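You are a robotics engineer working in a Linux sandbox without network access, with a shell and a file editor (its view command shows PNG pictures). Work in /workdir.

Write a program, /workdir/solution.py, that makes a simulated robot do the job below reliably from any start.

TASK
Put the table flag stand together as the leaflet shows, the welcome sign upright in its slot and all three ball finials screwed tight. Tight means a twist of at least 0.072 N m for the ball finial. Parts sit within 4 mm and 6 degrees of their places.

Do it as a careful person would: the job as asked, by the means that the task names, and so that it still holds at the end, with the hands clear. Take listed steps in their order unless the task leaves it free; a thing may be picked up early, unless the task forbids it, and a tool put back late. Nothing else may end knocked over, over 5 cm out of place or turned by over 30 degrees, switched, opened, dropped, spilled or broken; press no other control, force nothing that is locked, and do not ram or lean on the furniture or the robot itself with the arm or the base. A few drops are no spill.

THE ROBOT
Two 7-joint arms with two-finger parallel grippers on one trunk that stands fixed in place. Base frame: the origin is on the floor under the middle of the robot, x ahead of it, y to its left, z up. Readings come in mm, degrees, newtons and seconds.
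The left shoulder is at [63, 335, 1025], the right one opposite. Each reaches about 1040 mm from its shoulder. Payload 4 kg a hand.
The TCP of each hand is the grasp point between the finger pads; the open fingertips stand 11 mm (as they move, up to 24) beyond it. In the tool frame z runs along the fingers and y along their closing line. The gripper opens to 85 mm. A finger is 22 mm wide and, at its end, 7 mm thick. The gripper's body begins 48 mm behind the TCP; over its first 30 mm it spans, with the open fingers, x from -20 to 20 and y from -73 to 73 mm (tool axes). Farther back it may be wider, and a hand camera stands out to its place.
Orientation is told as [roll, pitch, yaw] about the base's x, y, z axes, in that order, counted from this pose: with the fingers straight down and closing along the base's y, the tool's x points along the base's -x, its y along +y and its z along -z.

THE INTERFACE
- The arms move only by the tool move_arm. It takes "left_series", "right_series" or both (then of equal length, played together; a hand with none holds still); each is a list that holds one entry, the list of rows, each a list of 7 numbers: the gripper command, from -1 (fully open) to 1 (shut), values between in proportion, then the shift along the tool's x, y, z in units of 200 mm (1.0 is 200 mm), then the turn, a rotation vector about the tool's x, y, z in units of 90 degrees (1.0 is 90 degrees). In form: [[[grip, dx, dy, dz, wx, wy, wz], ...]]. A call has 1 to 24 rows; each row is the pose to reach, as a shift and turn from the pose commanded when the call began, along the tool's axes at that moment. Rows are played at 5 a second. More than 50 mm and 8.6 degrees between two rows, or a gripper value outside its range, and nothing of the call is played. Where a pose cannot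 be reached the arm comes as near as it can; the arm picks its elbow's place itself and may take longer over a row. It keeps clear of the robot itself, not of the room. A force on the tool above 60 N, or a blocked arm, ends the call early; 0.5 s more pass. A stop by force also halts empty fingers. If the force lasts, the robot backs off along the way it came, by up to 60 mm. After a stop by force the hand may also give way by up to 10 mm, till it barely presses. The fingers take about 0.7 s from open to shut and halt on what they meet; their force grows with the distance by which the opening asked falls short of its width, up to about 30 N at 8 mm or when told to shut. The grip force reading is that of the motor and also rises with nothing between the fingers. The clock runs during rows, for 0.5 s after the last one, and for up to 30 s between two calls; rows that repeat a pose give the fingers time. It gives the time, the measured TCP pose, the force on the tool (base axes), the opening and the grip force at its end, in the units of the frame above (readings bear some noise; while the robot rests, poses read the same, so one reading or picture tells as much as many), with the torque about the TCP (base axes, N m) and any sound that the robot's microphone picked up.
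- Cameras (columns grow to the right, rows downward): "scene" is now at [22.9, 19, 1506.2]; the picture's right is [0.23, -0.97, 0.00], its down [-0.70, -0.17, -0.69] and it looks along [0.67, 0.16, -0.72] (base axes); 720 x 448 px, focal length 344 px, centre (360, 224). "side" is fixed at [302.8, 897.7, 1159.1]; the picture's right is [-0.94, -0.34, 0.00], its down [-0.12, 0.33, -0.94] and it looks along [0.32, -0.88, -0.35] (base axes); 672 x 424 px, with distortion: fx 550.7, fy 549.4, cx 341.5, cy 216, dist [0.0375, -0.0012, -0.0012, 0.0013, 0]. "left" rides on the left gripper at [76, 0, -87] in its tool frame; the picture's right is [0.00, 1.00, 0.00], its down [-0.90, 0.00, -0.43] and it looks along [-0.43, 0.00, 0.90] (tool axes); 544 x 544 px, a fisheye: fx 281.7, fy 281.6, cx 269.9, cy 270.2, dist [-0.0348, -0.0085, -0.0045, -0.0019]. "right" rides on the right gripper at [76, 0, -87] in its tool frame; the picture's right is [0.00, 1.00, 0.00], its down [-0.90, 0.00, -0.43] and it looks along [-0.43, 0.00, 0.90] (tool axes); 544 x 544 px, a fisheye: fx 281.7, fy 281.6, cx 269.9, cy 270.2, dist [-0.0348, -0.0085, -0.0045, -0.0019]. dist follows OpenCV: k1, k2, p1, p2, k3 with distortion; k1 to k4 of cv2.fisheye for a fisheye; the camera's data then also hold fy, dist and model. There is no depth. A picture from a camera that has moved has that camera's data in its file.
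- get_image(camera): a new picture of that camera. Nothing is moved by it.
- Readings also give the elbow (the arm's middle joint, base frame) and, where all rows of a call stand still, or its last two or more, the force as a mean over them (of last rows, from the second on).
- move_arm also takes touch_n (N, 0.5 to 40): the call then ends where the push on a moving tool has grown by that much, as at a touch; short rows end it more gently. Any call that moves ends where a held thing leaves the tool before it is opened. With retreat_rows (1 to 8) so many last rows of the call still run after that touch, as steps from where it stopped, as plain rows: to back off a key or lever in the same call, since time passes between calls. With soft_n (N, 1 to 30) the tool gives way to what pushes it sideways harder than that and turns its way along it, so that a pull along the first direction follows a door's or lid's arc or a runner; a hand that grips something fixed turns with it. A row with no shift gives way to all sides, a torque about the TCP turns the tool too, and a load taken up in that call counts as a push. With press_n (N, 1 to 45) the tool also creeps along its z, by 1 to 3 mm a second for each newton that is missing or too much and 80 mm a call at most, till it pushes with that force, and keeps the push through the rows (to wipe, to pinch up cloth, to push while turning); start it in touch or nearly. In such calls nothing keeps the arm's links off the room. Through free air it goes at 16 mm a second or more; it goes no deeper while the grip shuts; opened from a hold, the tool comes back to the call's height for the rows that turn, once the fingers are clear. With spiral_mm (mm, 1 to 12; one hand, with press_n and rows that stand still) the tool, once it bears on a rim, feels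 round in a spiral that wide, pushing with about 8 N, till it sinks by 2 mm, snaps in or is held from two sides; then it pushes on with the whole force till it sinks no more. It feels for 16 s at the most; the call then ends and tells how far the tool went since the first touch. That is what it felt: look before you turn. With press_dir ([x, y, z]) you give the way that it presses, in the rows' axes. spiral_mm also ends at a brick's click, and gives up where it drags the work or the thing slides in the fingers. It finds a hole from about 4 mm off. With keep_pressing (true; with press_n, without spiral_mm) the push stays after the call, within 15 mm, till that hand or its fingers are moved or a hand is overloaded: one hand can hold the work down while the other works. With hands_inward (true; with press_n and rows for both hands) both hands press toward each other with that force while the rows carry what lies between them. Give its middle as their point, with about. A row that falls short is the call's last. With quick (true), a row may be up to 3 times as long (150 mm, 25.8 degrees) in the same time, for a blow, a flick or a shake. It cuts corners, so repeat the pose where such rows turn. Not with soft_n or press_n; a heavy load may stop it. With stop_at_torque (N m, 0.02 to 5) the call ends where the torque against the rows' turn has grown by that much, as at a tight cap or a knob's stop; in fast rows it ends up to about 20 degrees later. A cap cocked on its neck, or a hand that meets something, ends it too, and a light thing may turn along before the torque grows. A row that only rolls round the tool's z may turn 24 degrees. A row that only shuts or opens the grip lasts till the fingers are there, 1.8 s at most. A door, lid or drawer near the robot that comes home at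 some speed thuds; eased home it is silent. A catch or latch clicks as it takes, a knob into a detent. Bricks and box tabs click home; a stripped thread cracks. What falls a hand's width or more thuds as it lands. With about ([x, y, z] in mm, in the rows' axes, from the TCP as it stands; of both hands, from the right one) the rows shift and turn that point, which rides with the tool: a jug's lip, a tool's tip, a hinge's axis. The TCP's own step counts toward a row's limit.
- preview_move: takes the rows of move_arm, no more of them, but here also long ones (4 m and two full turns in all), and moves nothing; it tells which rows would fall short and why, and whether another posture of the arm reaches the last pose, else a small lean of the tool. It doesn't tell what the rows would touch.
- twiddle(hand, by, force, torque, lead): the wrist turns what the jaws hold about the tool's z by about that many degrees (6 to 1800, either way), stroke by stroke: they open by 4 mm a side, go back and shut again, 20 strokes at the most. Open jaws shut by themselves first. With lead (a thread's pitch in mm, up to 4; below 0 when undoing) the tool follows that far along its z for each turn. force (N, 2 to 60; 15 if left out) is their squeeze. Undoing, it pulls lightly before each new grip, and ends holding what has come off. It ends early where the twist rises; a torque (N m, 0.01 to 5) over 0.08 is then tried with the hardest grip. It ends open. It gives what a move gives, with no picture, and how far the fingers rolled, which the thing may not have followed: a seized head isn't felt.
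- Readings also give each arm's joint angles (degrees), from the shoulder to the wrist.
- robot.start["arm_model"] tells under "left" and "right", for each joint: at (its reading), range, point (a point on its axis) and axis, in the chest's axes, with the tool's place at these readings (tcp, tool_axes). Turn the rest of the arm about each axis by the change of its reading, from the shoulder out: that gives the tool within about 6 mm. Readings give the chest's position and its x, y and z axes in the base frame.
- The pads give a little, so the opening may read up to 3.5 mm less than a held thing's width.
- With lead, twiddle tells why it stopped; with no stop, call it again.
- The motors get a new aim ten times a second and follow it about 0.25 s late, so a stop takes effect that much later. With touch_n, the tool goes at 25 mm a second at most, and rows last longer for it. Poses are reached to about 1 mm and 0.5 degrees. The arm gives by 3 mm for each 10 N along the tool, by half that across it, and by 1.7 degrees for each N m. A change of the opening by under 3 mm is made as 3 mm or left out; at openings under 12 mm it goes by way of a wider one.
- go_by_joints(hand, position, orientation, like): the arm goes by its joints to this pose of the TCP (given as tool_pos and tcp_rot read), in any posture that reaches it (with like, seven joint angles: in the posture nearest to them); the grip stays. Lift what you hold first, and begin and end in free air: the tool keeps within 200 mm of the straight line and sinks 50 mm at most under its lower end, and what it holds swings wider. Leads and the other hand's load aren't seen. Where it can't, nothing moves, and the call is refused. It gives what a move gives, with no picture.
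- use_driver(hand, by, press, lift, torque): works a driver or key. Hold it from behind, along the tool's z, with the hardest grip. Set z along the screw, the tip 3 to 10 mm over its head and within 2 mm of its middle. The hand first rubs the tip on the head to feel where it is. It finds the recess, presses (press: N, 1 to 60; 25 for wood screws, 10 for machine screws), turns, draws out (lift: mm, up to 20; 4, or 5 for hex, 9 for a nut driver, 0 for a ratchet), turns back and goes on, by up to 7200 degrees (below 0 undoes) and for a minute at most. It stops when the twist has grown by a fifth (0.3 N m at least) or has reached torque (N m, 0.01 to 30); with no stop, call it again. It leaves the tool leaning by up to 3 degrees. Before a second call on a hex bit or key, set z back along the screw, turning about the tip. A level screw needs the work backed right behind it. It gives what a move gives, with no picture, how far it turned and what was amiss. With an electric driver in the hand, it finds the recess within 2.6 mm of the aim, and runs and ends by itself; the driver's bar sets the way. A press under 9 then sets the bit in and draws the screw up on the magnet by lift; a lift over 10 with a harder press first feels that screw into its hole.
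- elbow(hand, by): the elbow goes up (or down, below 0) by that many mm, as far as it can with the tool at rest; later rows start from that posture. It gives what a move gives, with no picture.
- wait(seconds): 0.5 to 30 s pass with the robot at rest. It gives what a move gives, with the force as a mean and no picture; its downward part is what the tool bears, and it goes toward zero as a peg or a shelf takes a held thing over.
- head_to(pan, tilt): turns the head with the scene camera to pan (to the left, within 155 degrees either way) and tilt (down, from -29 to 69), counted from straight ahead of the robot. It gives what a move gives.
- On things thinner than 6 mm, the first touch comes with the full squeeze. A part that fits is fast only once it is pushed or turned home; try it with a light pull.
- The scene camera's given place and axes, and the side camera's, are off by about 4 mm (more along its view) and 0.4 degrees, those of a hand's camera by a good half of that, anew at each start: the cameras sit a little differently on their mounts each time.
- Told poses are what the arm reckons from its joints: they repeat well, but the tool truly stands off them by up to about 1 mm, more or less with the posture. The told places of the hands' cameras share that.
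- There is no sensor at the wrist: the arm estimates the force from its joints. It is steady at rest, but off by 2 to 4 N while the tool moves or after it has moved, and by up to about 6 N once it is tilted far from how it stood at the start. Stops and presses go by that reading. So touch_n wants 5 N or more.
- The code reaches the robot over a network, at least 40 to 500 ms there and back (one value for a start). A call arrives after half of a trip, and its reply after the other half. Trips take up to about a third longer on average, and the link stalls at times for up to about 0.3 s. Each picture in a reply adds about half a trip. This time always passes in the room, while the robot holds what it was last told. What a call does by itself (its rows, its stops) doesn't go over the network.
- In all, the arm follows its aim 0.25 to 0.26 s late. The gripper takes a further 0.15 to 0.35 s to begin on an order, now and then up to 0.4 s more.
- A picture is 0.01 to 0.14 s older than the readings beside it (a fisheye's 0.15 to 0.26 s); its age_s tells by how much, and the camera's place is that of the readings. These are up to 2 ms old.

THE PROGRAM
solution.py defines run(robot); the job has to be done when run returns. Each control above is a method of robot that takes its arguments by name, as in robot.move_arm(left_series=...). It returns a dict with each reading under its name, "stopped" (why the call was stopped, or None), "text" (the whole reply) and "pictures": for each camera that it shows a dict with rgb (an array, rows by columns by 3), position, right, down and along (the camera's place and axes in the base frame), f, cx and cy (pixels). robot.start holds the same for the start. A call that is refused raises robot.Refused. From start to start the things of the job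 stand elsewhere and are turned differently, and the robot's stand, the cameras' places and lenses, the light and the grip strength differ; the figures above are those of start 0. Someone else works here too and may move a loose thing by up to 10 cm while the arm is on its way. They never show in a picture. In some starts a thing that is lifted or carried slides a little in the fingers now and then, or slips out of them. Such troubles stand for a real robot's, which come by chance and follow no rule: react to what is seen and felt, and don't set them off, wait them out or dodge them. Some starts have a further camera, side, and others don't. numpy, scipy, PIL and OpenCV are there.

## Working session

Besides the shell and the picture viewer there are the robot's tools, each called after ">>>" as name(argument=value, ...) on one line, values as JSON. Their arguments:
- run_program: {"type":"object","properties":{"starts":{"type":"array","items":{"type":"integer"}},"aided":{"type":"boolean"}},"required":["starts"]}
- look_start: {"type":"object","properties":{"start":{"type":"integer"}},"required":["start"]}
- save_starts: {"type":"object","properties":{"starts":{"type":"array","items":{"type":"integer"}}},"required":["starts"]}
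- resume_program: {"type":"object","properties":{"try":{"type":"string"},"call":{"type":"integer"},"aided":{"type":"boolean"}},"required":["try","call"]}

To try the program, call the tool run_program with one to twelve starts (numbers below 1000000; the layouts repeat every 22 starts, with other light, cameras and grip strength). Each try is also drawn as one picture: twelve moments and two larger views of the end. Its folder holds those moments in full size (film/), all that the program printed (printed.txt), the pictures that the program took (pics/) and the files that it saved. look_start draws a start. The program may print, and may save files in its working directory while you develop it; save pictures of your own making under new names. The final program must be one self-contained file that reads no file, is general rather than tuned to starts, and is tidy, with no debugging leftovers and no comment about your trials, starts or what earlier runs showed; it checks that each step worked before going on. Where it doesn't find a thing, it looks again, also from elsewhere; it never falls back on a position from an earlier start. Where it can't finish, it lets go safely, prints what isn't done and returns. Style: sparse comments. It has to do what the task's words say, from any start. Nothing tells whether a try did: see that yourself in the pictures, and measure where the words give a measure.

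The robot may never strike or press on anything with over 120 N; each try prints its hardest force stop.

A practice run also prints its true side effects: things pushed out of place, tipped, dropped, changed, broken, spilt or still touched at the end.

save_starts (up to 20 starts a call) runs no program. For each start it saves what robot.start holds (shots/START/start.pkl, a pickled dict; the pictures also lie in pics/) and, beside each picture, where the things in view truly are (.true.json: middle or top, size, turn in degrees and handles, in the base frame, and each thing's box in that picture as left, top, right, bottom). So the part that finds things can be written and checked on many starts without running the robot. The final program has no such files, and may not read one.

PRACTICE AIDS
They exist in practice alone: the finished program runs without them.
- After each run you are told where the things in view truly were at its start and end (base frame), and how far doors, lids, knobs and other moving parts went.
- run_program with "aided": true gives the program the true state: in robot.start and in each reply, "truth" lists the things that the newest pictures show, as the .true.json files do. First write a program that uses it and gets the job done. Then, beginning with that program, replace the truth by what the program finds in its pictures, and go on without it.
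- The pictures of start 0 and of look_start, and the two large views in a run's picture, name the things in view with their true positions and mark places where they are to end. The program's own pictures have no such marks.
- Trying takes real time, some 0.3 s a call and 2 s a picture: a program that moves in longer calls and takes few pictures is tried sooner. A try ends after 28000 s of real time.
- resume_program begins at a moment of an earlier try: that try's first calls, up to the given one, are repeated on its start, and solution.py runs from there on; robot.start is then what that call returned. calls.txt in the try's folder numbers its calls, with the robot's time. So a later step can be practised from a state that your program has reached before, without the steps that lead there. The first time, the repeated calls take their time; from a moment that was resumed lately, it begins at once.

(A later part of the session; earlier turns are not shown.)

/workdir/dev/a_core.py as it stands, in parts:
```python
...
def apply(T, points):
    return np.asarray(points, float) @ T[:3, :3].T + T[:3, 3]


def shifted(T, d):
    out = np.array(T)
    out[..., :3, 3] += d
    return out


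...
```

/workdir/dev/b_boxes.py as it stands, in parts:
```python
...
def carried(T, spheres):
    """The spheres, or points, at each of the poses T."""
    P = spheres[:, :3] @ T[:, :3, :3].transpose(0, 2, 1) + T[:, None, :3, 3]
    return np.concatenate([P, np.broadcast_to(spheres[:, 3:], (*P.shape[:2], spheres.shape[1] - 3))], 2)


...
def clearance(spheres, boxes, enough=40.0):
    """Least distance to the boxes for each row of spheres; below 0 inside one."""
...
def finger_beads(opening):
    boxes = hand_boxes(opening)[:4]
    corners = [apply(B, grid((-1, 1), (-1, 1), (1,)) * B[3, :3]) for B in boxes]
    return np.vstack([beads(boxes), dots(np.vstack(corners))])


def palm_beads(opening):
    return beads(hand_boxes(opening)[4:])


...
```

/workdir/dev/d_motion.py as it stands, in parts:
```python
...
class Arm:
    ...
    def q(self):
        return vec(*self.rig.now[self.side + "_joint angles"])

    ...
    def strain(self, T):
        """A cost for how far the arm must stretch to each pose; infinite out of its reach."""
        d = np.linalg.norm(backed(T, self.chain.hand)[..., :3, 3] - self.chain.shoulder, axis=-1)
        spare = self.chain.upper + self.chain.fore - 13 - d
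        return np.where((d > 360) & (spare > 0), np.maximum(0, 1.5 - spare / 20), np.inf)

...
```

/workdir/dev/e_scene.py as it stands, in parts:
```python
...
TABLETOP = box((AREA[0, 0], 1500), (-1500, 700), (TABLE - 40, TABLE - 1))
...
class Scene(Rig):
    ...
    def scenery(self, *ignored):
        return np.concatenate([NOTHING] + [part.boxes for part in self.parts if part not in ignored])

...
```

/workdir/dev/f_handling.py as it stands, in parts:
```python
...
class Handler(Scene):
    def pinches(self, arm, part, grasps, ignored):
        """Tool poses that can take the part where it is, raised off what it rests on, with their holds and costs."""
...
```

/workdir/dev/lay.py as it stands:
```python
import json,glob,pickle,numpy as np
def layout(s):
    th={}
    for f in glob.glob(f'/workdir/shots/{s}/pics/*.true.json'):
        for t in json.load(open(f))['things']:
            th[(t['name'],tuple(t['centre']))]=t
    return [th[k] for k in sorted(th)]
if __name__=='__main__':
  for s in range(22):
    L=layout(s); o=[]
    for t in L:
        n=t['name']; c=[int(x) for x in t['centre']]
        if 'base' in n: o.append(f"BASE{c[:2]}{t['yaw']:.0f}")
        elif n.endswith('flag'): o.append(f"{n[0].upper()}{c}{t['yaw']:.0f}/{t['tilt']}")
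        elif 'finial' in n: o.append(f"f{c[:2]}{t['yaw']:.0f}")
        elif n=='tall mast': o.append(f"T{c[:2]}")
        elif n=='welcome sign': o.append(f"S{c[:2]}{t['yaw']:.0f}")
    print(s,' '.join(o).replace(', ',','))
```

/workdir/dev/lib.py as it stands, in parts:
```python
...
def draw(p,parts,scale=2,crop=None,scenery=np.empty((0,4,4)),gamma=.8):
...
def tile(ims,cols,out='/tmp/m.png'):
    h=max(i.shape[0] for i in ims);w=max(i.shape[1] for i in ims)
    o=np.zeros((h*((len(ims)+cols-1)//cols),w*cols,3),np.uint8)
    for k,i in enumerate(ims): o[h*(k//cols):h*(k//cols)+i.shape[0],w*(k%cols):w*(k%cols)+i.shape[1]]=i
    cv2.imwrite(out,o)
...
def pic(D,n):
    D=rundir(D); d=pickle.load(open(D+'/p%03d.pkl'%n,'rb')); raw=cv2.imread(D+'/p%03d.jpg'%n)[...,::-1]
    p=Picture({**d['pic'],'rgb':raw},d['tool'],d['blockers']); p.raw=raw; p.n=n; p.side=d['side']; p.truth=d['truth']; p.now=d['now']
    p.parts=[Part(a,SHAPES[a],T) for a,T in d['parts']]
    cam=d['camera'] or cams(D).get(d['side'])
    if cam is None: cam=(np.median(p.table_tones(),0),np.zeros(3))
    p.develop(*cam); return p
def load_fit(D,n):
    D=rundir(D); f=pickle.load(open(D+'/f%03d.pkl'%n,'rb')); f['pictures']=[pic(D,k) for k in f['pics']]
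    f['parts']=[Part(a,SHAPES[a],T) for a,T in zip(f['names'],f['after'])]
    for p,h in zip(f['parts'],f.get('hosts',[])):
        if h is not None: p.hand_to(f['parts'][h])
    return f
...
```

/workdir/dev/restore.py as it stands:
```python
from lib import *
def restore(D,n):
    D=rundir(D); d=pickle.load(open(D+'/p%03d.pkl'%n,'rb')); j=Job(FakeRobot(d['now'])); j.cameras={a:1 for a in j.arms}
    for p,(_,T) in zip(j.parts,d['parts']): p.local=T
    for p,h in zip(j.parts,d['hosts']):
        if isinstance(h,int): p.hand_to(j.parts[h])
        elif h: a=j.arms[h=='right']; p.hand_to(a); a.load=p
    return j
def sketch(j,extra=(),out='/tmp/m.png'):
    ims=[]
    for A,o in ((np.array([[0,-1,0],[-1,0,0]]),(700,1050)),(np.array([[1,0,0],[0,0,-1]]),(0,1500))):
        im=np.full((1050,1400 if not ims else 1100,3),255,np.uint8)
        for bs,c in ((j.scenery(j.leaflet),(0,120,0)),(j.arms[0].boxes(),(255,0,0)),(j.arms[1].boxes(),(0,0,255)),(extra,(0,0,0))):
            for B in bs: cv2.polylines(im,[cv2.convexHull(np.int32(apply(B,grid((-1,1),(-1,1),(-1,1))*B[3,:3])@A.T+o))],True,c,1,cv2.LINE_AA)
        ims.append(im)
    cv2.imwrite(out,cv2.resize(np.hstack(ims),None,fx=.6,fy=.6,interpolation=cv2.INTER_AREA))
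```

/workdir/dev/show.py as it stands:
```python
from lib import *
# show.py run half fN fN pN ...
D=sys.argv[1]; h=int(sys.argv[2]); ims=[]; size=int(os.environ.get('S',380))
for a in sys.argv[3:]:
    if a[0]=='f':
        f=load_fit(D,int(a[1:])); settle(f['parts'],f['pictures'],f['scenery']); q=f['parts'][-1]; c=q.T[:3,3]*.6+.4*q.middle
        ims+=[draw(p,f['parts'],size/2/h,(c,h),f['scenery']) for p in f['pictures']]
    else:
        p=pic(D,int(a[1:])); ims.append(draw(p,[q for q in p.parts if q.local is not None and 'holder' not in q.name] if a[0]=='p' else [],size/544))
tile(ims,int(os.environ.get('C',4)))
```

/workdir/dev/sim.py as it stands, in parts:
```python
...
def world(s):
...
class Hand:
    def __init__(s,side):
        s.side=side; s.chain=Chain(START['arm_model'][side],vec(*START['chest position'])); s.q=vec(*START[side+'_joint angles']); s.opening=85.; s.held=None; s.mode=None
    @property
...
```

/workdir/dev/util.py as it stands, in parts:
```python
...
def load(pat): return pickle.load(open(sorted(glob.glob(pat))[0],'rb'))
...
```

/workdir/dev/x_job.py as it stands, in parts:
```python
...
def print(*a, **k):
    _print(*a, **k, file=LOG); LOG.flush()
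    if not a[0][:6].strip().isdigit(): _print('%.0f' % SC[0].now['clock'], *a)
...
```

View /tmp/m.png

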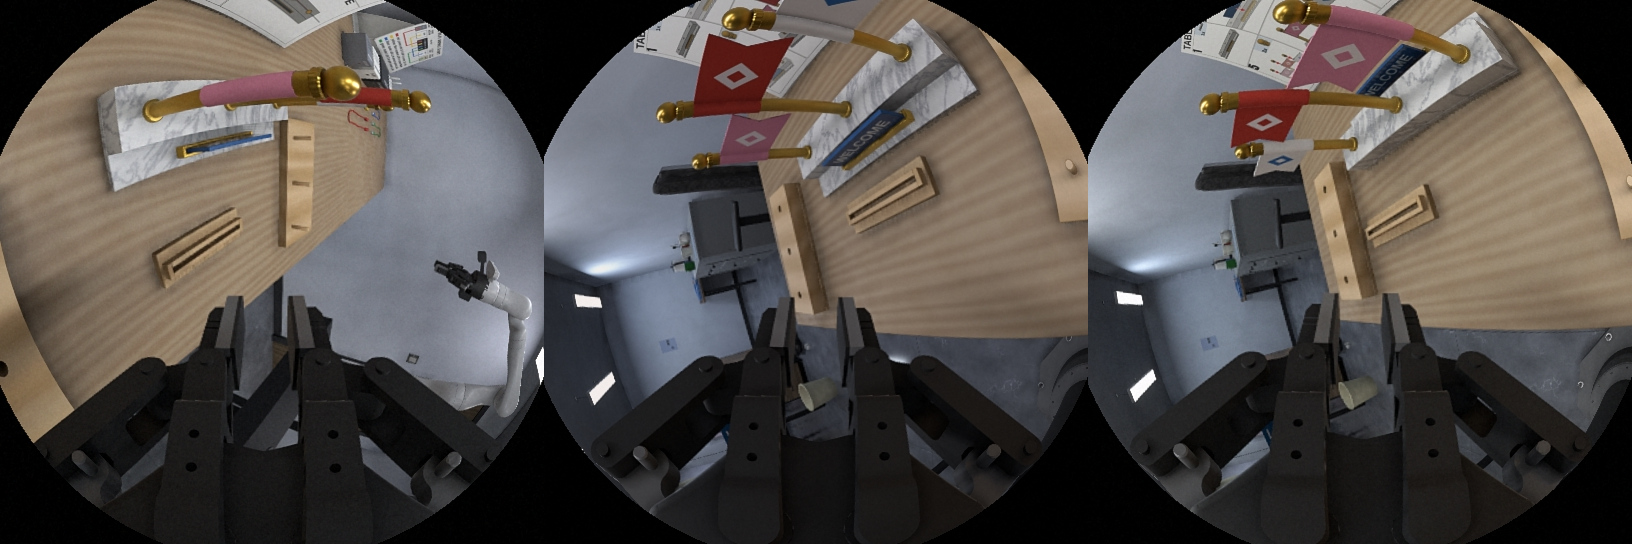

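```bash
cd /workdir/runs; grep -h -E "^ +[0-9]+ +! " 028*/log.txt | cut -c8- | sed 's/[0-9.]\+/N/g' | sort | uniq -c | sort -rn | head; grep -c REFUSED 028*/log.txt | tr '\n' ' '; echo; echo 44; grep -E "STEP|examine|Could|pick|set_aside|survey" 028_start44/log.txt | cut -c1-170 | head -40; echo 56;  grep -E "STEP|examine|Could|pick|set_aside|survey|presence|lose|!" 028_start56/log.txt | grep -v touch | cut -c1-170 | head -60
```

```text
     13   ! move_arm stopped in row N (left hand): touch 
      5   ! move_arm stopped in row N (right hand): touch 
      2   ! move_arm {'heard': 'thud, thud'} 
      1   ! move_arm stopped in row N (right hand): it sank and bears again, or is held from two sides [[-N, -N, -N]]
      1   ! move_arm stopped in row N (left hand): it sank and bears again, or is held from two sides [[N, N, -N]]
      1   ! move_arm stopped in row N (left hand): it sank and bears again, or is held from two sides [[-N, N, -N]]
028_start21/log.txt:5 028_start44/log.txt:0 028_start45/log.txt:1 028_start46/log.txt:7 028_start47/log.txt:0 028_start48/log.txt:2 028_start49/log.txt:1 028_start50/log.txt:1 028_start51/log.txt:1 028_start52/log.txt:8 028_start53/log.txt:6 028_start56/log.txt:6 
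44
     0 survey 
    87  survey []
   112 examine base True p14 [752.3 180.7 754.3] err [ 0.3 -0.3 -0.7] yaw -94/-94 tilt 0/0
   112 STEP ['bring the pink flag forward'] cpu 9
   112 STEP ['bring the red flag forward'] cpu 10
   112 STEP ['bring the white flag forward'] cpu 10
   125 examine white flag True p16 [781.4   4.5 766.8] err [-0.6 -0.5 -0.2] yaw -96/-96 tilt 90/90
   125 set_aside white flag
   125  set_aside False
   125 set_aside white flag
   125  set_aside False
   125 STEP ['bring the ball finial forward'] cpu 13
   125 STEP ['bring the ball finial forward'] cpu 13
   125 STEP ['bring the ball finial forward'] cpu 14
   125 STEP ['put the sign in its slot'] cpu 14
   146 examine welcome sign True p18 [628.3 129.9 766.6] err [ 0.3 -0.1  0.6] yaw 57/-122 tilt 1/0
   146 pick welcome sign left w4 slew 0 lean 1 [628.3 130.2 792.7]
   228 STEP ['set a mast', 'set a mast', 'set a mast'] cpu 19
   256 examine short mast True p31 [584.5 358.8 814.8] err [-0.5 -1.2 -1.2] yaw 122/0 tilt 0/0
   256 pick short mast left w12 slew 0 lean 45 [577.2 365.6 814.3]
   339 STEP ['set a mast', 'set a mast'] cpu 24
   376 examine short mast True p44 [655.2 358.2 815. ] err [ 0.2 -1.8 -1. ] yaw 134/0 tilt 0/0
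   376 pick short mast right w12 slew 0 lean 45 [650.  349.7 814.5]
   461 STEP ['set a mast'] cpu 34
   491 examine tall mast True p57 [725.1 358.6 830.9] err [ 0.1 -1.4 -2.1] yaw 117/0 tilt 0/0
   491 pick tall mast left w12 slew 0 lean 45 [715.4 356.4 812.9]
   548 STEP ['put the white flag on', 'put the pink flag on', 'put the red flag on'] cpu 37
   581 examine white flag True p69 [781.5   3.4 767. ] err [-0.5 -1.6  0. ] yaw -95/-96 tilt 89/90
   581 set_aside white flag
   581  set_aside False
Could not put the white flag on: there is no grasp for the white flag
   612 examine base True p71 [752.2 180.4 754.4] err [ 0.2 -0.6 -0.6] yaw -94/-94 tilt 0/0
   612 STEP ['put the white flag on', 'put the pink flag on', 'put the red flag on'] cpu 41
   632 examine white flag True p73 [781.5   4.3 766.6] err [-0.5 -0.7 -0.4] yaw -96/-96 tilt 90/90
   632 set_aside white flag
   632  set_aside False
Could not put the white flag on: there is no grasp for the white flag
   651 examine base True p75 [752.7 180.1 754.8] err [ 0.7 -0.9 -0.2] yaw -94/-94 tilt 0/0
   651 STEP ['put the white flag on', 'put the pink flag on', 'put the red flag on'] cpu 44
   672 examine pink flag True p77 [556.1 259.1 767.7] err [-0.9 -0.9  0.7] yaw 176/175 tilt 0/0
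56
     0 survey 
   119 examine white flag True p14 [ 756.5 -214.8  781.6] err [0.5 0.2 0.6] yaw -0/0 tilt 0/0
   119  survey []
   137 examine base True p16 [705.6  -6.5 754.8] err [-0.4 -0.5 -0.2] yaw 88/89 tilt 0/0
   137 STEP ['bring the pink flag forward'] cpu 8
   137 STEP ['bring the red flag forward'] cpu 9
   137 STEP ['bring the white flag forward'] cpu 10
   137 STEP ['bring the ball finial forward'] cpu 10
   137 STEP ['bring the ball finial forward'] cpu 11
   137 STEP ['bring the ball finial forward'] cpu 11
   175 examine ball finial True p18 [817.6 108.6 749.2] err [ 0.6 -0.4  0.2] yaw -84/-84 tilt 88/88
   175 set_aside ball finial
   175 pick ball finial left w18 slew 15 lean 28 [813.5 120.2 768.2]
   195  close_in left open 17.6 off [-0.2 -0.2 -0.3] F [-2.1, -0.3, 2.2] | f1 p19 ball f 27/42 d[ 0.   0.2 -0. ] err [ 0.7 -0.2  0.2] yaw -84/-84 tilt 88/88
   212   ! move_arm {'heard': 'thud, thud'} 
   215   ! move_arm {'heard': 'thud, thud'} 
   215  set_aside True
   215 STEP ['put the sign in its slot'] cpu 13
   237 examine welcome sign True p22 [590.1 -32.2 766.2] err [ 0.1 -0.2  0.2] yaw 78/-102 tilt 1/0
   237 pick welcome sign right w4 slew 0 lean 30 [587.8 -40.9 793.9]
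   254  close_in right open 4.0 off [-0.3  1.   0.1] F [-1.0, -0.7, 1.6] | f3 p23 welcom 59/89 d[-0.2  0.4 -0. ] err [-0.1  0.1  0.2] yaw 77/-102 tilt 1/0
   307 STEP ['set a mast', 'set a mast', 'set a mast'] cpu 16
   331 examine short mast True p33 [695.4 235.4 816.2] err [0.4 0.4 0.2] yaw 99/29 tilt 1/0
   331 presence ball finial 0.00 [32, 33]
   346 examine ball finial False p35 [690.  399.4 750.2] err [140.  159.4   1.2] yaw 6/43 tilt 88/88
   346 survey 
   486 examine white flag True p49 [ 756.  -214.8  781.5] err [-0.   0.2  0.5] yaw 0/0 tilt 0/0
   486  survey ['ball finial']
   511 examine short mast True p51 [634.3 200.8 815.6] err [ 0.3 -0.2 -0.4] yaw 4/29 tilt 0/0
   511 pick short mast left w12 slew 0 lean 45 [626.8 207.4 815. ]
   532  close_in left open 11.5 off [ 0.5  0.3 -0.1] F [-1.9, 1.5, 2.9] | f8 p52 short  85/115 d[-0.3  0.4 -0. ] err [ 0.   0.2 -0.5] yaw 4/29 tilt 0/0
   588 STEP ['set a mast', 'set a mast'] cpu 30
   619 examine short mast True p62 [695.8 235.2 816. ] err [0.8 0.2 0. ] yaw 59/29 tilt 0/0
   619 pick short mast right w12 slew 0 lean 45 [693.  225.6 815.5]
   646  close_in right open 11.5 off [-0.4 -0.1  0.1] F [-1.6, -0.7, -0.8] | f13 p63 short  99/120 d[-0.2 -1.4 -0.1] err [ 0.5 -1.2 -0. ] yaw 59/29 tilt 0/0
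   685 STEP ['set a mast'] cpu 33
   708 examine tall mast True p72 [756.9 268.8 832.5] err [ 0.9 -0.2 -0.5] yaw -31/29 tilt 1/0
   708 pick tall mast left w12 slew 0 lean 45 [750.  276.  814.4]
   730  close_in left open 11.5 off [-0.2 -0.5 -0.2] F [-3.8, -0.6, 2.5] | f18 p73 tall m 93/108 d[ 0.9 -0.5  0. ] err [ 1.8 -0.7 -0.5] yaw -31/29 tilt 0/0
   788   ! move_arm stopped in row 3 (left hand): it sank and bears again, or is held from two sides [[0.4, 0.1, -19.8]]
   800 STEP ['put the white flag on', 'put the pink flag on', 'put the red flag on'] cpu 38
   834 examine white flag True p85 [ 756.3 -215.2  781.6] err [ 0.3 -0.2  0.6] yaw 0/0 tilt 0/0
   834 pick white flag right w2 slew 0 lean 30 [ 742.9 -215.4  812.3]
   857  close_in right open 1.1 off [-0.   0.5 -0.2] F [-0.8, 0.1, -0.3] | f24 p86 white  46/92 d[-0.1 -0.1 -0. ] err [ 0.2 -0.4  0.5] yaw -0/0 tilt 0/0
   929 STEP ['put the pink flag on', 'put the red flag on'] cpu 42
   962 examine pink flag True p96 [ 715.7 -293.5  767.9] err [-0.3 -0.5  0.9] yaw 3/3 tilt 0/0
   962 pick pink flag right w2 slew 0 lean 15 [ 699.3 -294.5  800.3]
   985  close_in right open 1.1 off [ 0.7  0.7 -0.4] F [-0.8, -1.5, 0.6] | f29 p97 pink f 75/110 d[-0.6 -0.2 -0. ] err [-0.9 -0.7  0.9] yaw 3/3 tilt 0/0
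  1033 STEP ['put the red flag on'] cpu 46
  1069 examine red flag True p107 [ 590.8 -127.9  744.1] err [-0.2 -0.9  0.1] yaw 9/9 tilt 90/90
  1069 pick red flag left w14 slew 0 lean 15 [ 550.3 -133.8  769.1]
  1095  close_in left open 13.3 off [-0.2 -0.  -0.2] F [-1.6, -1.9, 1.4] | f34 p108 red fl 96/134 d[0.3 0.3 0.2] err [ 0.1 -0.6  0.3] yaw 9/9 tilt 90/90
  1156 STEP ['put a finial on'] cpu 51
  1193 examine ball finial True p118 [594.  116.7 748.3] err [-0.   0.7 -0.7] yaw 61/62 tilt 89/88
  1193 pick ball finial right w18 slew 0 lean 29 [589.4 104.7 768.7]
  1211  close_in right open 17.6 off [0.2 0.3 0.3] F [-0.8, -2.2, 1.6] | f39 p119 ball f 28/44 d[-0.2 -0.5 -0. ] err [-0.2  0.2 -0.7] yaw 61/62 tilt 89/88
  1257 STEP ['screw a finial tight'] cpu 54
  1292  close_in right open 11.5 off [-0.   0.4  0.3] F [-0.7, 2.2, -1.0] | f44 p127 base 125/199 d[ 1.3 -0.3 -0.6] err [ 0.  -0.3 -0.6] yaw 88/89 tilt 0/0; short  45/55 
  1310  close_in left open 17.6 off [-0.   0.2 -0.4] F [-1.9, -0.9, 0.7] | f45 p128,129 base 109/166 102/166 d[-0.1  1.5 -0.3] err [-0.1  1.3 -0.3] yaw 88/89 tilt 0/0; sh
  1553 STEP ['put a finial on'] cpu 60
```

```bash
cd /workdir/runs; sed -n '/set_aside ball/,/set_aside True/p' 028_start56/log.txt | cut -c1-200; awk '$1+0>0' 028_start56/calls.txt | head -0; grep -n -E "\b(19[5-9]|20[0-9]|21[0-6])\.[0-9] s" 028_start56/calls.txt | cut -c1-220; head -3 028_start56/calls.txt | cut -c1-200; cd ../dev; python - <<'E'
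from restore import *
j=restore('028_start56',22); print([f.middle for f in j.finials])
E
S=500 C=3 python show.py 028_start56 150 r20 r21 r5
```

```text
   175 set_aside ball finial
   175 pick ball finial left w18 slew 15 lean 28 [813.5 120.2 768.2]
   195  close_in left open 17.6 off [-0.2 -0.2 -0.3] F [-2.1, -0.3, 2.2] | f1 p19 ball f 27/42 d[ 0.   0.2 -0. ] err [ 0.7 -0.2  0.2] yaw -84/-84 tilt 88/88
   198  fit_load f2 p20 ball f 29/44 d[-0.7 -1.5 -0.5] err [ 0.5 -0.2 -0.4] tilt 88/88
   208  carry True lean 29
   212   ! move_arm {'heard': 'thud, thud'} 
   215   ! move_arm {'heard': 'thud, thud'} 
   215  set_aside True
86:86 196.9 s move_arm
87:87 198.3 s wait
88:88 198.7 s get_image
89:89 201.6 s go_by_joints
90:90 203.8 s go_by_joints
91:91 206.8 s go_by_joints
92:92 208.5 s go_by_joints
93:93 210.6 s move_arm
94:94 212.0 s move_arm
95:95 215.3 s move_arm
1 7.6 s go_by_joints
2 15.9 s go_by_joints
3 17.2 s wait
[array([551.66, 241.14, 748.57]), array([594.96, 116.77, 748.43]), array([689.98, 399.4 , 750.19])]
```

View /tmp/m.png

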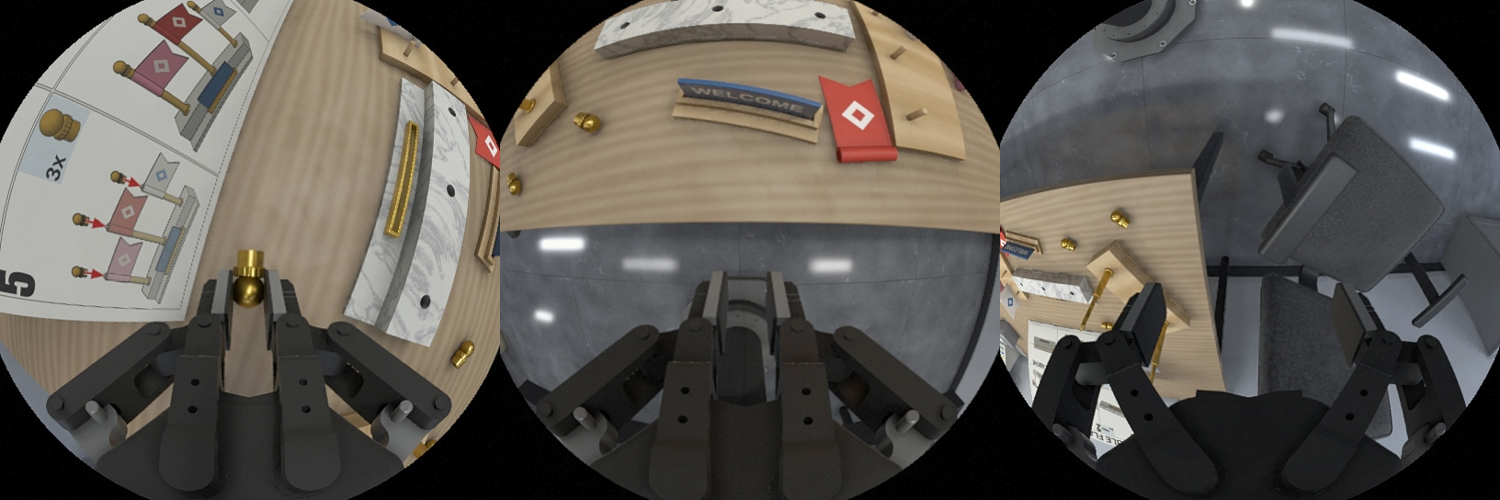

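```bash
cd /workdir/dev; python - <<'E'
from lib import *
import json
from sim import world
ims=[]
for s in range(22):
    f=glob.glob(f'/workdir/shots/{s}/pics/*scene.png')[0]; im=cv2.imread(f); c=pickle.load(open(f'/workdir/shots/{s}/start.pkl','rb'))['pictures']['scene']
    A=np.column_stack([c[k] for k in ('right','down','along')])
    def pr(P): d=(np.array(P,float)-c['position'])@A; return np.int32(d[:,:2]/d[:,2:]*c['f']+(c['cx'],c['cy']))
    ymax=max(apply(p.T,p.shape.corners)[:,1].max() for p in world(s) if p.name!='leaflet')
    cv2.polylines(im,[pr([(480,ymax,740),(900,ymax,740)])],False,(0,255,0),1)
    cv2.polylines(im,[pr([(480,ymax+200,740),(900,ymax+200,740)])],False,(0,255,255),1)
    im=cv2.resize(im[:330,:440],None,fx=.75,fy=.75,interpolation=cv2.INTER_AREA); cv2.putText(im,'%d %d'%(s,ymax),(3,240),0,.5,(255,255,255)); ims.append(im)
tile(ims,5)
E
```

```text
(no output)
```

View /tmp/m.png

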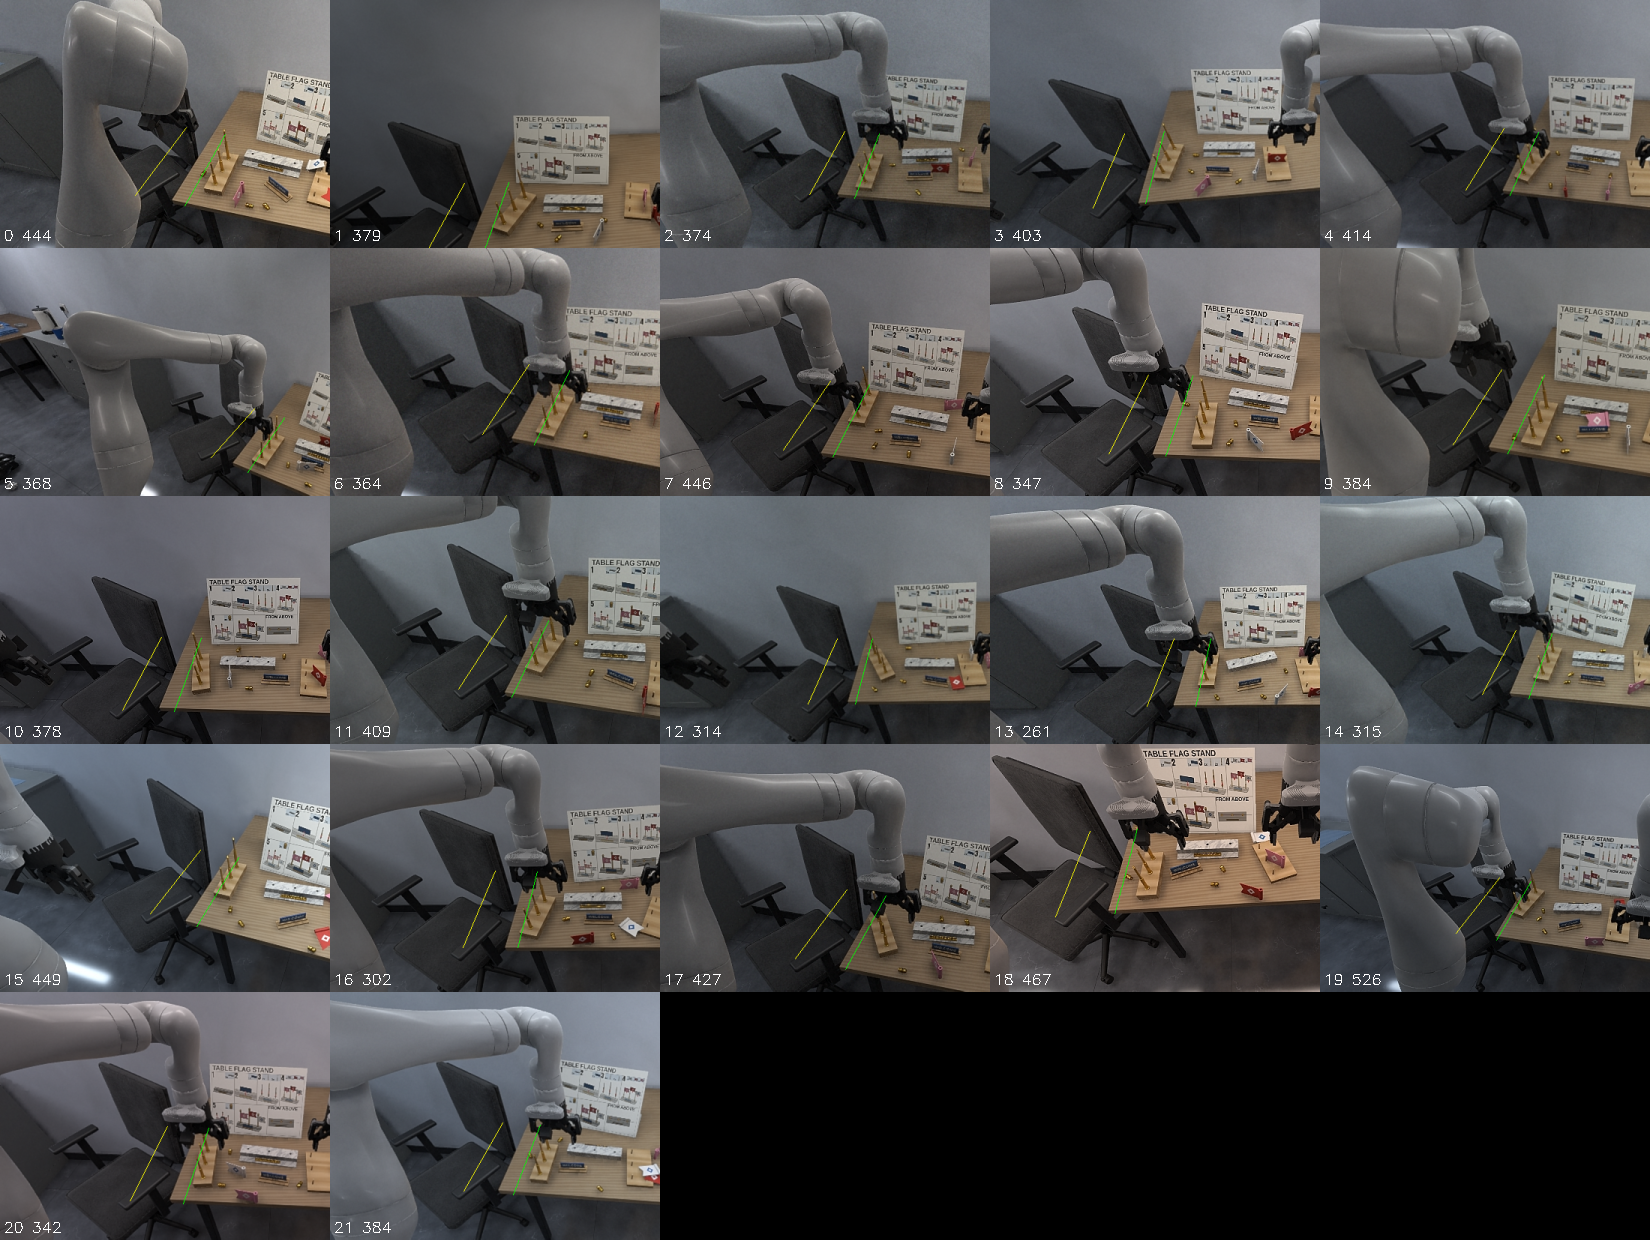

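```bash
cd /workdir/dev; S=540 C=3 python show.py 028_start44 150 p15 p16 r69; cat > t_tmp2.py <<'E'
from restore import *
from sim import world
j=restore('028_start44',17); f=j.flags[2]; print(f.T, f.middle); print([ (p.T) for p in world(0) if p.name=='white flag'])
print(j.holders[2].T,[ (p.T) for p in world(0) if p.name=='flag holder'])
for a in j.arms: print('  ',a.side,[(g.width,int(g.slew),len(j.pinches(a,f,g,())[0])) for g in f.shape.grasps])
E
python t_tmp2.py
```

```text
[[ -0.08   0.06  -1.   784.23]
 [ -0.83   0.56   0.1   33.62]
 [  0.56   0.83   0.   747.08]
 [  0.     0.     0.     1.  ]] [781.35   4.47 766.77]
[array([[ -0.1 ,   0.  ,  -0.99, 785.69],
       [ -0.99,  -0.  ,   0.1 ,  40.11],
       [  0.  ,   1.  ,   0.  , 767.  ],
       [  0.  ,   0.  ,   0.  ,   1.  ]])]
[[ -0.11   0.99   0.   694.67]
 [ -0.99  -0.11   0.   -44.99]
 [  0.    -0.     1.   739.98]
 [  0.     0.     0.     1.  ]] [array([[ -0.1 ,   0.99,   0.  , 694.  ],
       [ -0.99,  -0.1 ,   0.  , -45.  ],
       [  0.  ,   0.  ,   1.  , 740.  ],
       [  0.  ,   0.  ,   0.  ,   1.  ]])]
   left [(1.6, 0, 0), (1.6, 15, 0), (1.6, -15, 0), (1.6, 30, 0), (1.6, -30, 0), (55, 0, 0), (55, 15, 0), (55, -15, 0), (14, 0, 0), (14, 15, 0), (14, -15, 0)]
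   right [(1.6, 0, 0), (1.6, 15, 0), (1.6, -15, 0), (1.6, 30, 0), (1.6, -30, 0), (55, 0, 0), (55, 15, 0), (55, -15, 0), (14, 0, 0), (14, 15, 0), (14, -15, 0)]
```

View /tmp/m.png

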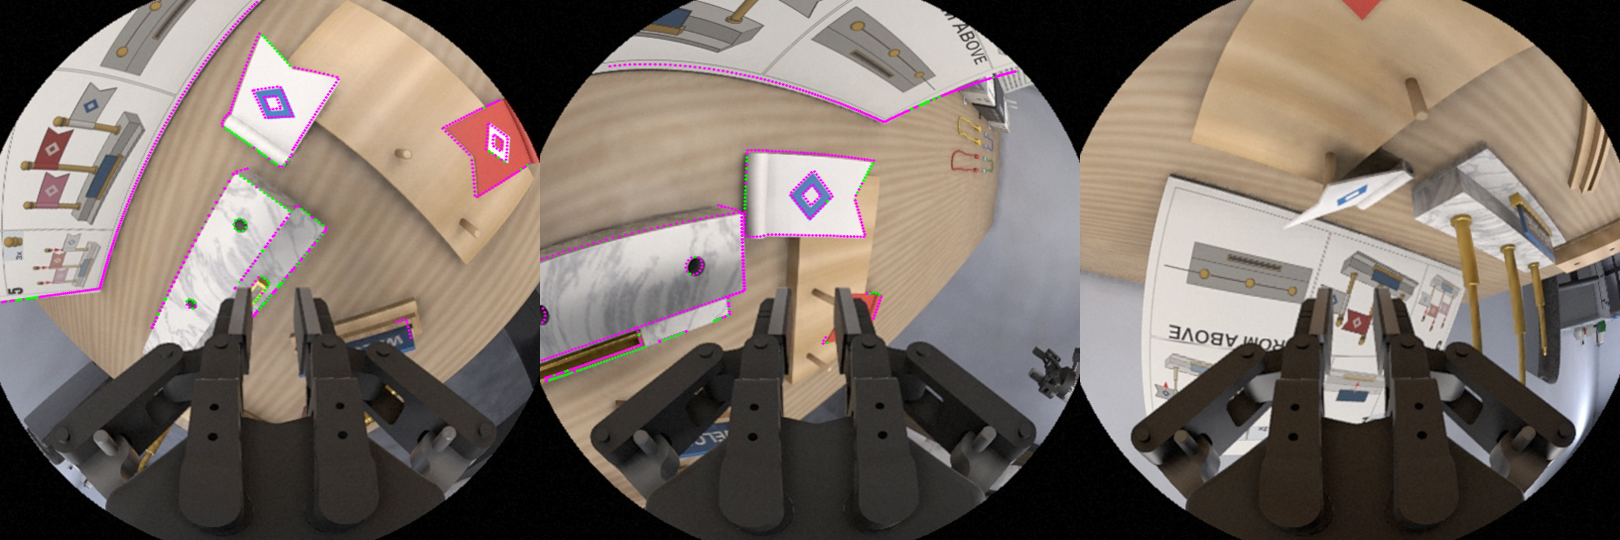

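```bash
cd /workdir/dev; grep -E "pick.*white" ../runs/02[3-7]_start0/log.txt | cut -c1-200; diff <(sed -n '/^def flag_shape/,/return shape/p' old27/b_shapes.py) <(sed -n '/^def flag_shape/,/return shape/p' b_shapes.py); diff <(sed -n '/def pinches/,/return T/p' old27/f_handling.py) <(sed -n '/def pinches/,/return T/p' f_handling.py); cat > t_tmp2.py <<'E'
from restore import *
j=restore('028_start44',17); f=j.flags[2]
boxes=j.scenery(f)
for a in j.arms:
  for g in f.shape.grasps:
    if g.slew: continue
    T=f.T@g.T; k=np.isfinite(a.strain(shifted(T,3*Z)))&(T[:,2,2]<.05); T=T[k]
    fi=clearance(carried(T,finger_beads(g.opening)),[TABLETOP,*boxes],5); pa=clearance(carried(T,palm_beads(g.opening)),[TABLETOP,*boxes],16)
    o=np.argsort(-np.minimum(fi,pa-4))[:4]
    print(a.side,g.width,k.sum(),[(round(fi[i],1),round(pa[i],1),g.T[k][i][:3,3].round(),g.T[k][i][:3,2].round(2)) for i in o])
E
python t_tmp2.py | sed 's/np.float64//g;s/array//g'
```

```text
   112 pick white flag left w55 slew 15 lean 34 [780.6  14.8 775.6]
   853 pick white flag right w55 slew 0 lean 5 [ 556.3 -246.4  761.8]
8c8
<     shape = Shape([(colour, drum(6.9, (-27.4, 27.4)))] + [(colour, half) for half in halves],
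---
>     shape = Shape([(colour, drum(7, (-27.5, 27.5)))] + [(colour, half) for half in halves],
left 1.6 24 [((-5.0), (-8.2), ([55.,  0., 28.]), ([-0.71, -0.  , -0.71])), ((-5.0), (-13.2), ([55.,  0., 28.]), ([-0.71, -0.  , -0.71])), ((-6.5), (-16.0), ([41.,  0., 28.]), ([-0.71, -0.  , -0.71])), ((-6.5), (-16.0), ([41.,  0., 28.]), ([-0.71, -0.  , -0.71]))]
left 55 0 []
left 14 48 [((-11.8), (-17.6), ([-12.,  20.,  26.]), ([ 0.43, -0.75, -0.5 ])), ((-11.8), (-17.6), ([-12.,  20.,  26.]), ([ 0.43, -0.75, -0.5 ])), ((-6.6), (-18.2), ([-7., 24., -5.]), ([ 0.25, -0.93, -0.26])), ((-6.6), (-18.2), ([-7., 24., -5.]), ([ 0.25, -0.93, -0.26]))]
right 1.6 36 [((-4.8), (-0.6), ([58.,  0., 25.]), ([-0.87, -0.  , -0.5 ])), ((-4.8), (-0.6), ([58.,  0., 25.]), ([-0.87, -0.  , -0.5 ])), ((-4.9), (3.5), ([59.,  0., 21.]), ([-0.97, -0.  , -0.26])), ((-4.9), (3.5), ([59.,  0., 21.]), ([-0.97, -0.  , -0.26]))]
right 55 0 []
right 14 0 []
```

```bash
cd /workdir/runs; for s in 48 21 52 47; do echo == $s; grep -B5 -A7 "^Could" 028_start$s/log.txt | grep -v inspect | cut -c1-250; done; grep -h REFUSED 028*/log.txt | cut -c1-260 | head -12
```

```text
== 48
   499  offset [ 0.2 -0.9  0.5]
   499  confirm f19 p52,53 base 266/338 376/565 d[ 0.2 -0.2  0.2] err [1.5 0.4 0.2] yaw -94/-94 tilt 0/0; short  88/111 64/84 d[ 0.5 -0.  -0.7] err [ 2.   0.8 -1.2] tilt 0/0
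   499 STEP ['set a mast'] cpu 27
   527 examine tall mast True p55 [711.2 337.  832.3] err [ 0.2  0.  -0.7] yaw -51/-15 tilt 0/0
   527 pick tall mast left w12 slew 0 lean 45 [703.1 342.8 814.3]
Could not set a mast: the tall mast has moved
   540 review 
   559 examine base True p58 [740.3  76.1 755.1] err [ 1.3 -1.9  0.1] yaw -94/-94 tilt 0/0
   559 STEP ['set a mast'] cpu 30
   584 examine tall mast True p60 [711.9 336.2 832.6] err [ 0.9 -0.8 -0.4] yaw 32/-15 tilt 1/0
== 21
   869  confirm f39 p101,102 base 146/189 113/145 d[ 0.3 -0.1 -0.7] err [ 1.  -0.2 -0.7] yaw 86/86 tilt 0/0; tall m 68/97 37/49 d[ 0.2  0.  -0.7] err [ 0.7 -0.4 -0.7] tilt 0/0; red fl 113/165 127/169 d[ 0.5  0.4 -0.9] err [ 0.5 -0.7 -0.3] yaw 56/57 t
   869 STEP ['put a finial on'] cpu 49
   902 examine ball finial True p104 [530.9  46.5 749.6] err [-0.1  0.5  0.6] yaw -132/-132 tilt 88/88
   902 pick ball finial left w18 slew 0 lean 28 [539.4  55.7 767.2]
   909 presence ball finial 0.00 [105]
Could not put a finial on: the ball finial isn't where it was
   909 review 
   928 examine base True p107 [732.9  84.8 755.9] err [-0.1  0.8  0.9] yaw 86/86 tilt 0/0
   928 STEP ['put a finial on'] cpu 51
== 52
   604  offset [ 0.2 -0.8  0.4]
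   604  confirm f22 p64,65 base 335/505 238/371 d[ 0.  -0.5  0.4] err [ 1.5 -0.7  0.4] yaw -101/-101 tilt 0/0; tall m 77/112 26/38 d[ 0.1 -0.7 -0.4] err [ 1.5 -0.6 -0.4] tilt 0/0
   604 STEP ['put the white flag on', 'put the pink flag on', 'put the red flag on'] cpu 40
   627 examine white flag True p67 [548.   43.8 770. ] err [-0.  -0.2  3. ] yaw -136/-136 tilt 0/0
   627 pick white flag left w2 slew 0 lean 30 [557.7  53.1 800.7]
Could not put the white flag on: the left arm finds no way there
   629 review 
   655 examine base True p69 [752.9  43.5 755.4] err [-0.1  0.5  0.4] yaw -101/-101 tilt 0/0
   655 STEP ['put the white flag on', 'put the pink flag on', 'put the red flag on'] cpu 45
--
  1812 STEP ['put a finial on'] cpu 84
  1844 examine ball finial True p200 [633.8 122.9 749.1] err [-0.2  0.9  0.1] yaw 13/13 tilt 88/88
  1844 pick ball finial left w18 slew 0 lean 28 [621.3 121.3 768.1]
  1860  close_in left open 17.2 off [-0.4 -0.3  0.6] F [0.3, 1.8, 0.7] | f115 p201 ball f 26/45 d[ 0.2 -0.4  0.1] err [0.1 0.5 0.2] yaw 13/13 tilt 88/88
  1863  fit_load f116 p202 ball f 32/44 d[-0.  -0.4 -3.2] err [-0.4 -0.5 -2.6] tilt 79/88
Could not put a finial on: stopped (left hand): the held thing left the tool; the commanded pose is now the measured one
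  1869 lose ball finial
  1873 review 
  1886 examine base True p204 [752.8  41.9 755.1] err [-0.2 -1.1  0.1] yaw -100/-101 tilt 0/0
  1886 presence welcome sign 0.46 [203, 204]
== 47
   170 pick welcome sign left w4 slew 0 lean 16 [610.3 127.7 797. ]
   181  close_in left open 3.8 off [-0.  -0.1  0.5] F [-0.5, 0.5, -1.6] | f3 p21 welcom 56/78 d[0.7 0.  0. ] err [0.3 1.7 1.6] yaw -98/-98 tilt 2/0
   184  fit_load f4 p22 welcom 58/71 d[-0.6 -1.9 -1. ] err [-0.6 -0.1  0.2] yaw -99/-99 tilt 2/1
   196  carry True lean 18
   220  fit_load f5 p23,24,25 base 44/523 34/368 33/362 d[ 0.3 -1.4 -1. ] err [29.6 -2.4 -1. ] yaw -95/-102 tilt 0/0; welcom 58/77 103/126 19/32 d[-1.   0.6  1.3] err [-0.5 -0.3  1.2] yaw 84/84 tilt 0/0
Could not put the sign in its slot: the base isn't where it was
   220 review 
   254 examine base True p29 [706.7  84.3 755.7] err [-0.3  1.3  0.7] yaw -102/-102 tilt 0/0
   254 STEP ['put the sign in its slot'] cpu 18
   262  carry True lean 18
   288  fit_load f6 p30,31,32 base 324/507 178/286 212/307 d[-0.2 -0.3 -0.3] err [-0.5  0.9 -0.3] yaw -102/-102 tilt 0/0; welcom 38/60 38/68 78/101 d[-0.2  1.7 -3.8] err [ 0.4  0.1 -0.2] yaw -102/-102 tilt 3/3
   290  carry False lean 15
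   292  fit_load f7 p33,34 base 308/497 215/311 d[ 0.1 -0.1 -0.5] err [-0.4  0.9 -0.5] yaw -102/-102 tilt 0/0; welcom 53/71 76/102 d[-0.1 -0.6 -0.4] err [ 0.1 -0.3 -0.7] yaw -102/-102 tilt 0/0
   437 REFUSED go_by_joints it found no way there; nothing moved [648.6 111.  933.5] [  9.   49.4 -46.7  87.9 -93.8 -24.5 -61.8] from [ 14.4  64.  -51.7  66.9 -41.4   2.8 -90.1]
   731 REFUSED go_by_joints it found no way there; nothing moved [ 940.3    9.9 1231.4] [ 17.   54.4 -30.3  38.  -91.4 -25.9  14.9] from [ 19.9  50.  -11.2  49.3 -40.3  20.9  22. ]
   731 REFUSED go_by_joints it found no way there; nothing moved [ 903.8   99.6 1245. ] [ 18.7  52.2 -20.1  43.7 -66.8  -2.4  18.8] from [ 19.9  50.  -11.2  49.3 -40.3  20.9  22. ]
   734 REFUSED go_by_joints it found no way there; nothing moved [ 940.3    9.9 1231.4] [ 17.   54.4 -30.3  38.  -91.4 -25.9  14.9] from [ 18.8  52.2 -19.8  43.8 -63.7  -2.2  15.3]
   999 REFUSED go_by_joints it found no way there; nothing moved [696.4 235.9 970.1] [  2.6  37.3  19.8 110.3  68.2 -57.5 138.9] from [ -5.8  38.5 -32.3  72.5  39.1  32.  149.1]
  1366 REFUSED go_by_joints it found no way there; nothing moved [ 642.1  114.3 1023.9] [ -5.5  24.6 -35.  116.4 140.2  21.6  46.6] from [ -2.1  37.  -33.7 109.1 106.2  18.5  -1.4]
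   325 REFUSED go_by_joints it found no way there; nothing moved [664.8 113.3 932.7] [  9.1  50.2 -44.3  85.4 -98.8 -20.5 -54.7] from [ 17.3  62.  -48.7  70.1 -40.3   0.2 -94. ]
   609 REFUSED go_by_joints it found no way there; nothing moved [ 889.2 -123.3 1233. ] [ 13.   61.2 -65.   41.3 -68.9 -27.1  13.1] from [ 25.9  67.8 -58.9  35.4 -15.   17.5  36. ]
   713 REFUSED go_by_joints it found no way there; nothing moved [ 870.7  -77.3 1017.4] [ 17.1  55.4 -19.1  60.8 108.1   5.3  90.6] from [ 20.8  67.9 -52.2  51.9  72.3  56.5 129.1]
   716 REFUSED go_by_joints it found no way there; nothing moved [ 870.7  -77.3 1017.4] [ 17.1  55.4 -19.1  60.8 108.1   5.3  90.6] from [ 19.7  61.1 -33.3  56.5  88.6  29.7 109.5]
   719 REFUSED go_by_joints it found no way there; nothing moved [762.  170.9 951.5] [ 13.4  42.9  13.9  69.6 144.  -45.9  52. ] from [ 17.3  55.4 -18.7  60.8 108.    5.3  90.5]
   979 REFUSED go_by_joints it found no way there; nothing moved [ 729.6   45.3 1014. ] [  1.   64.1 -26.2  95.   40.5 -69.7  36.2] from [-15.   56.9 -21.9  77.   97.4 -46.7  39.6]
```

```bash
cd /workdir/dev; grep -A6 "928 STEP" ../runs/028_start21/log.txt | cut -c1-200; sed -n '/1886 presence/,/pick ball/p' ../runs/028_start52/log.txt | grep -v inspect | cut -c1-180; python - <<'E'
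from lib import *
f=load_fit('028_start48',20); print(f['pics'],f['before'][0][:3,3],f['after'][0][:3,3],f['matched'],f['seen'])
ims=[draw(f['pictures'][0],f['parts'],1)]
p=pic('028_start48',56); ims.append(draw(p,[q for q in p.parts if q.name=='tall mast'],1))
p=pic('028_start21',105); ims.append(draw(p,[q for q in p.parts if 'fin' in q.name],1))
tile(ims,3)
E
```

```text
   928 STEP ['put a finial on'] cpu 51
   973 examine ball finial True p111 [601.2  55.2 750.3] err [0.2 0.2 1.3] yaw -164/113 tilt 88/88
   973 pick ball finial left w18 slew 0 lean 13 [609.8  58.3 767.1]
   990  close_in left open 17.6 off [-0.2  0.7 -0.3] F [0.4, -1.4, 1.5] | f44 p112 ball f 31/45 d[ 0.4  0.3 -0. ] err [0.5 0.5 1.3] yaw -164/113 tilt 88/88
   992  fit_load f45 p113 ball f 16/42 d[ 0.   0.6 -0.4] err [0.7 0.  1.1] tilt 85/88
   999 REFUSED go_by_joints it found no way there; nothing moved [696.4 235.9 970.1] [  2.6  37.3  19.8 110.3  68.2 -57.5 138.9] from [ -5.8  38.5 -32.3  72.5  39.1  32.  149.1]
  1007  carry True lean 72
  1886 presence welcome sign 0.46 [203, 204]
  1886 STEP ['put a finial on'] cpu 88
  1886 survey 
  1978  survey []
  2013 examine ball finial True p218 [581.8  76.  748.8] err [-1.2  0.  -0.2] yaw 76/169 tilt 87/88
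  2013 pick ball finial left w18 slew 0 lean 12 [580.5  67.2 767.3]
[56] [710.88 336.56 746.33] [715.36 331.47 745.69] [[92.39]] [[110]]
```

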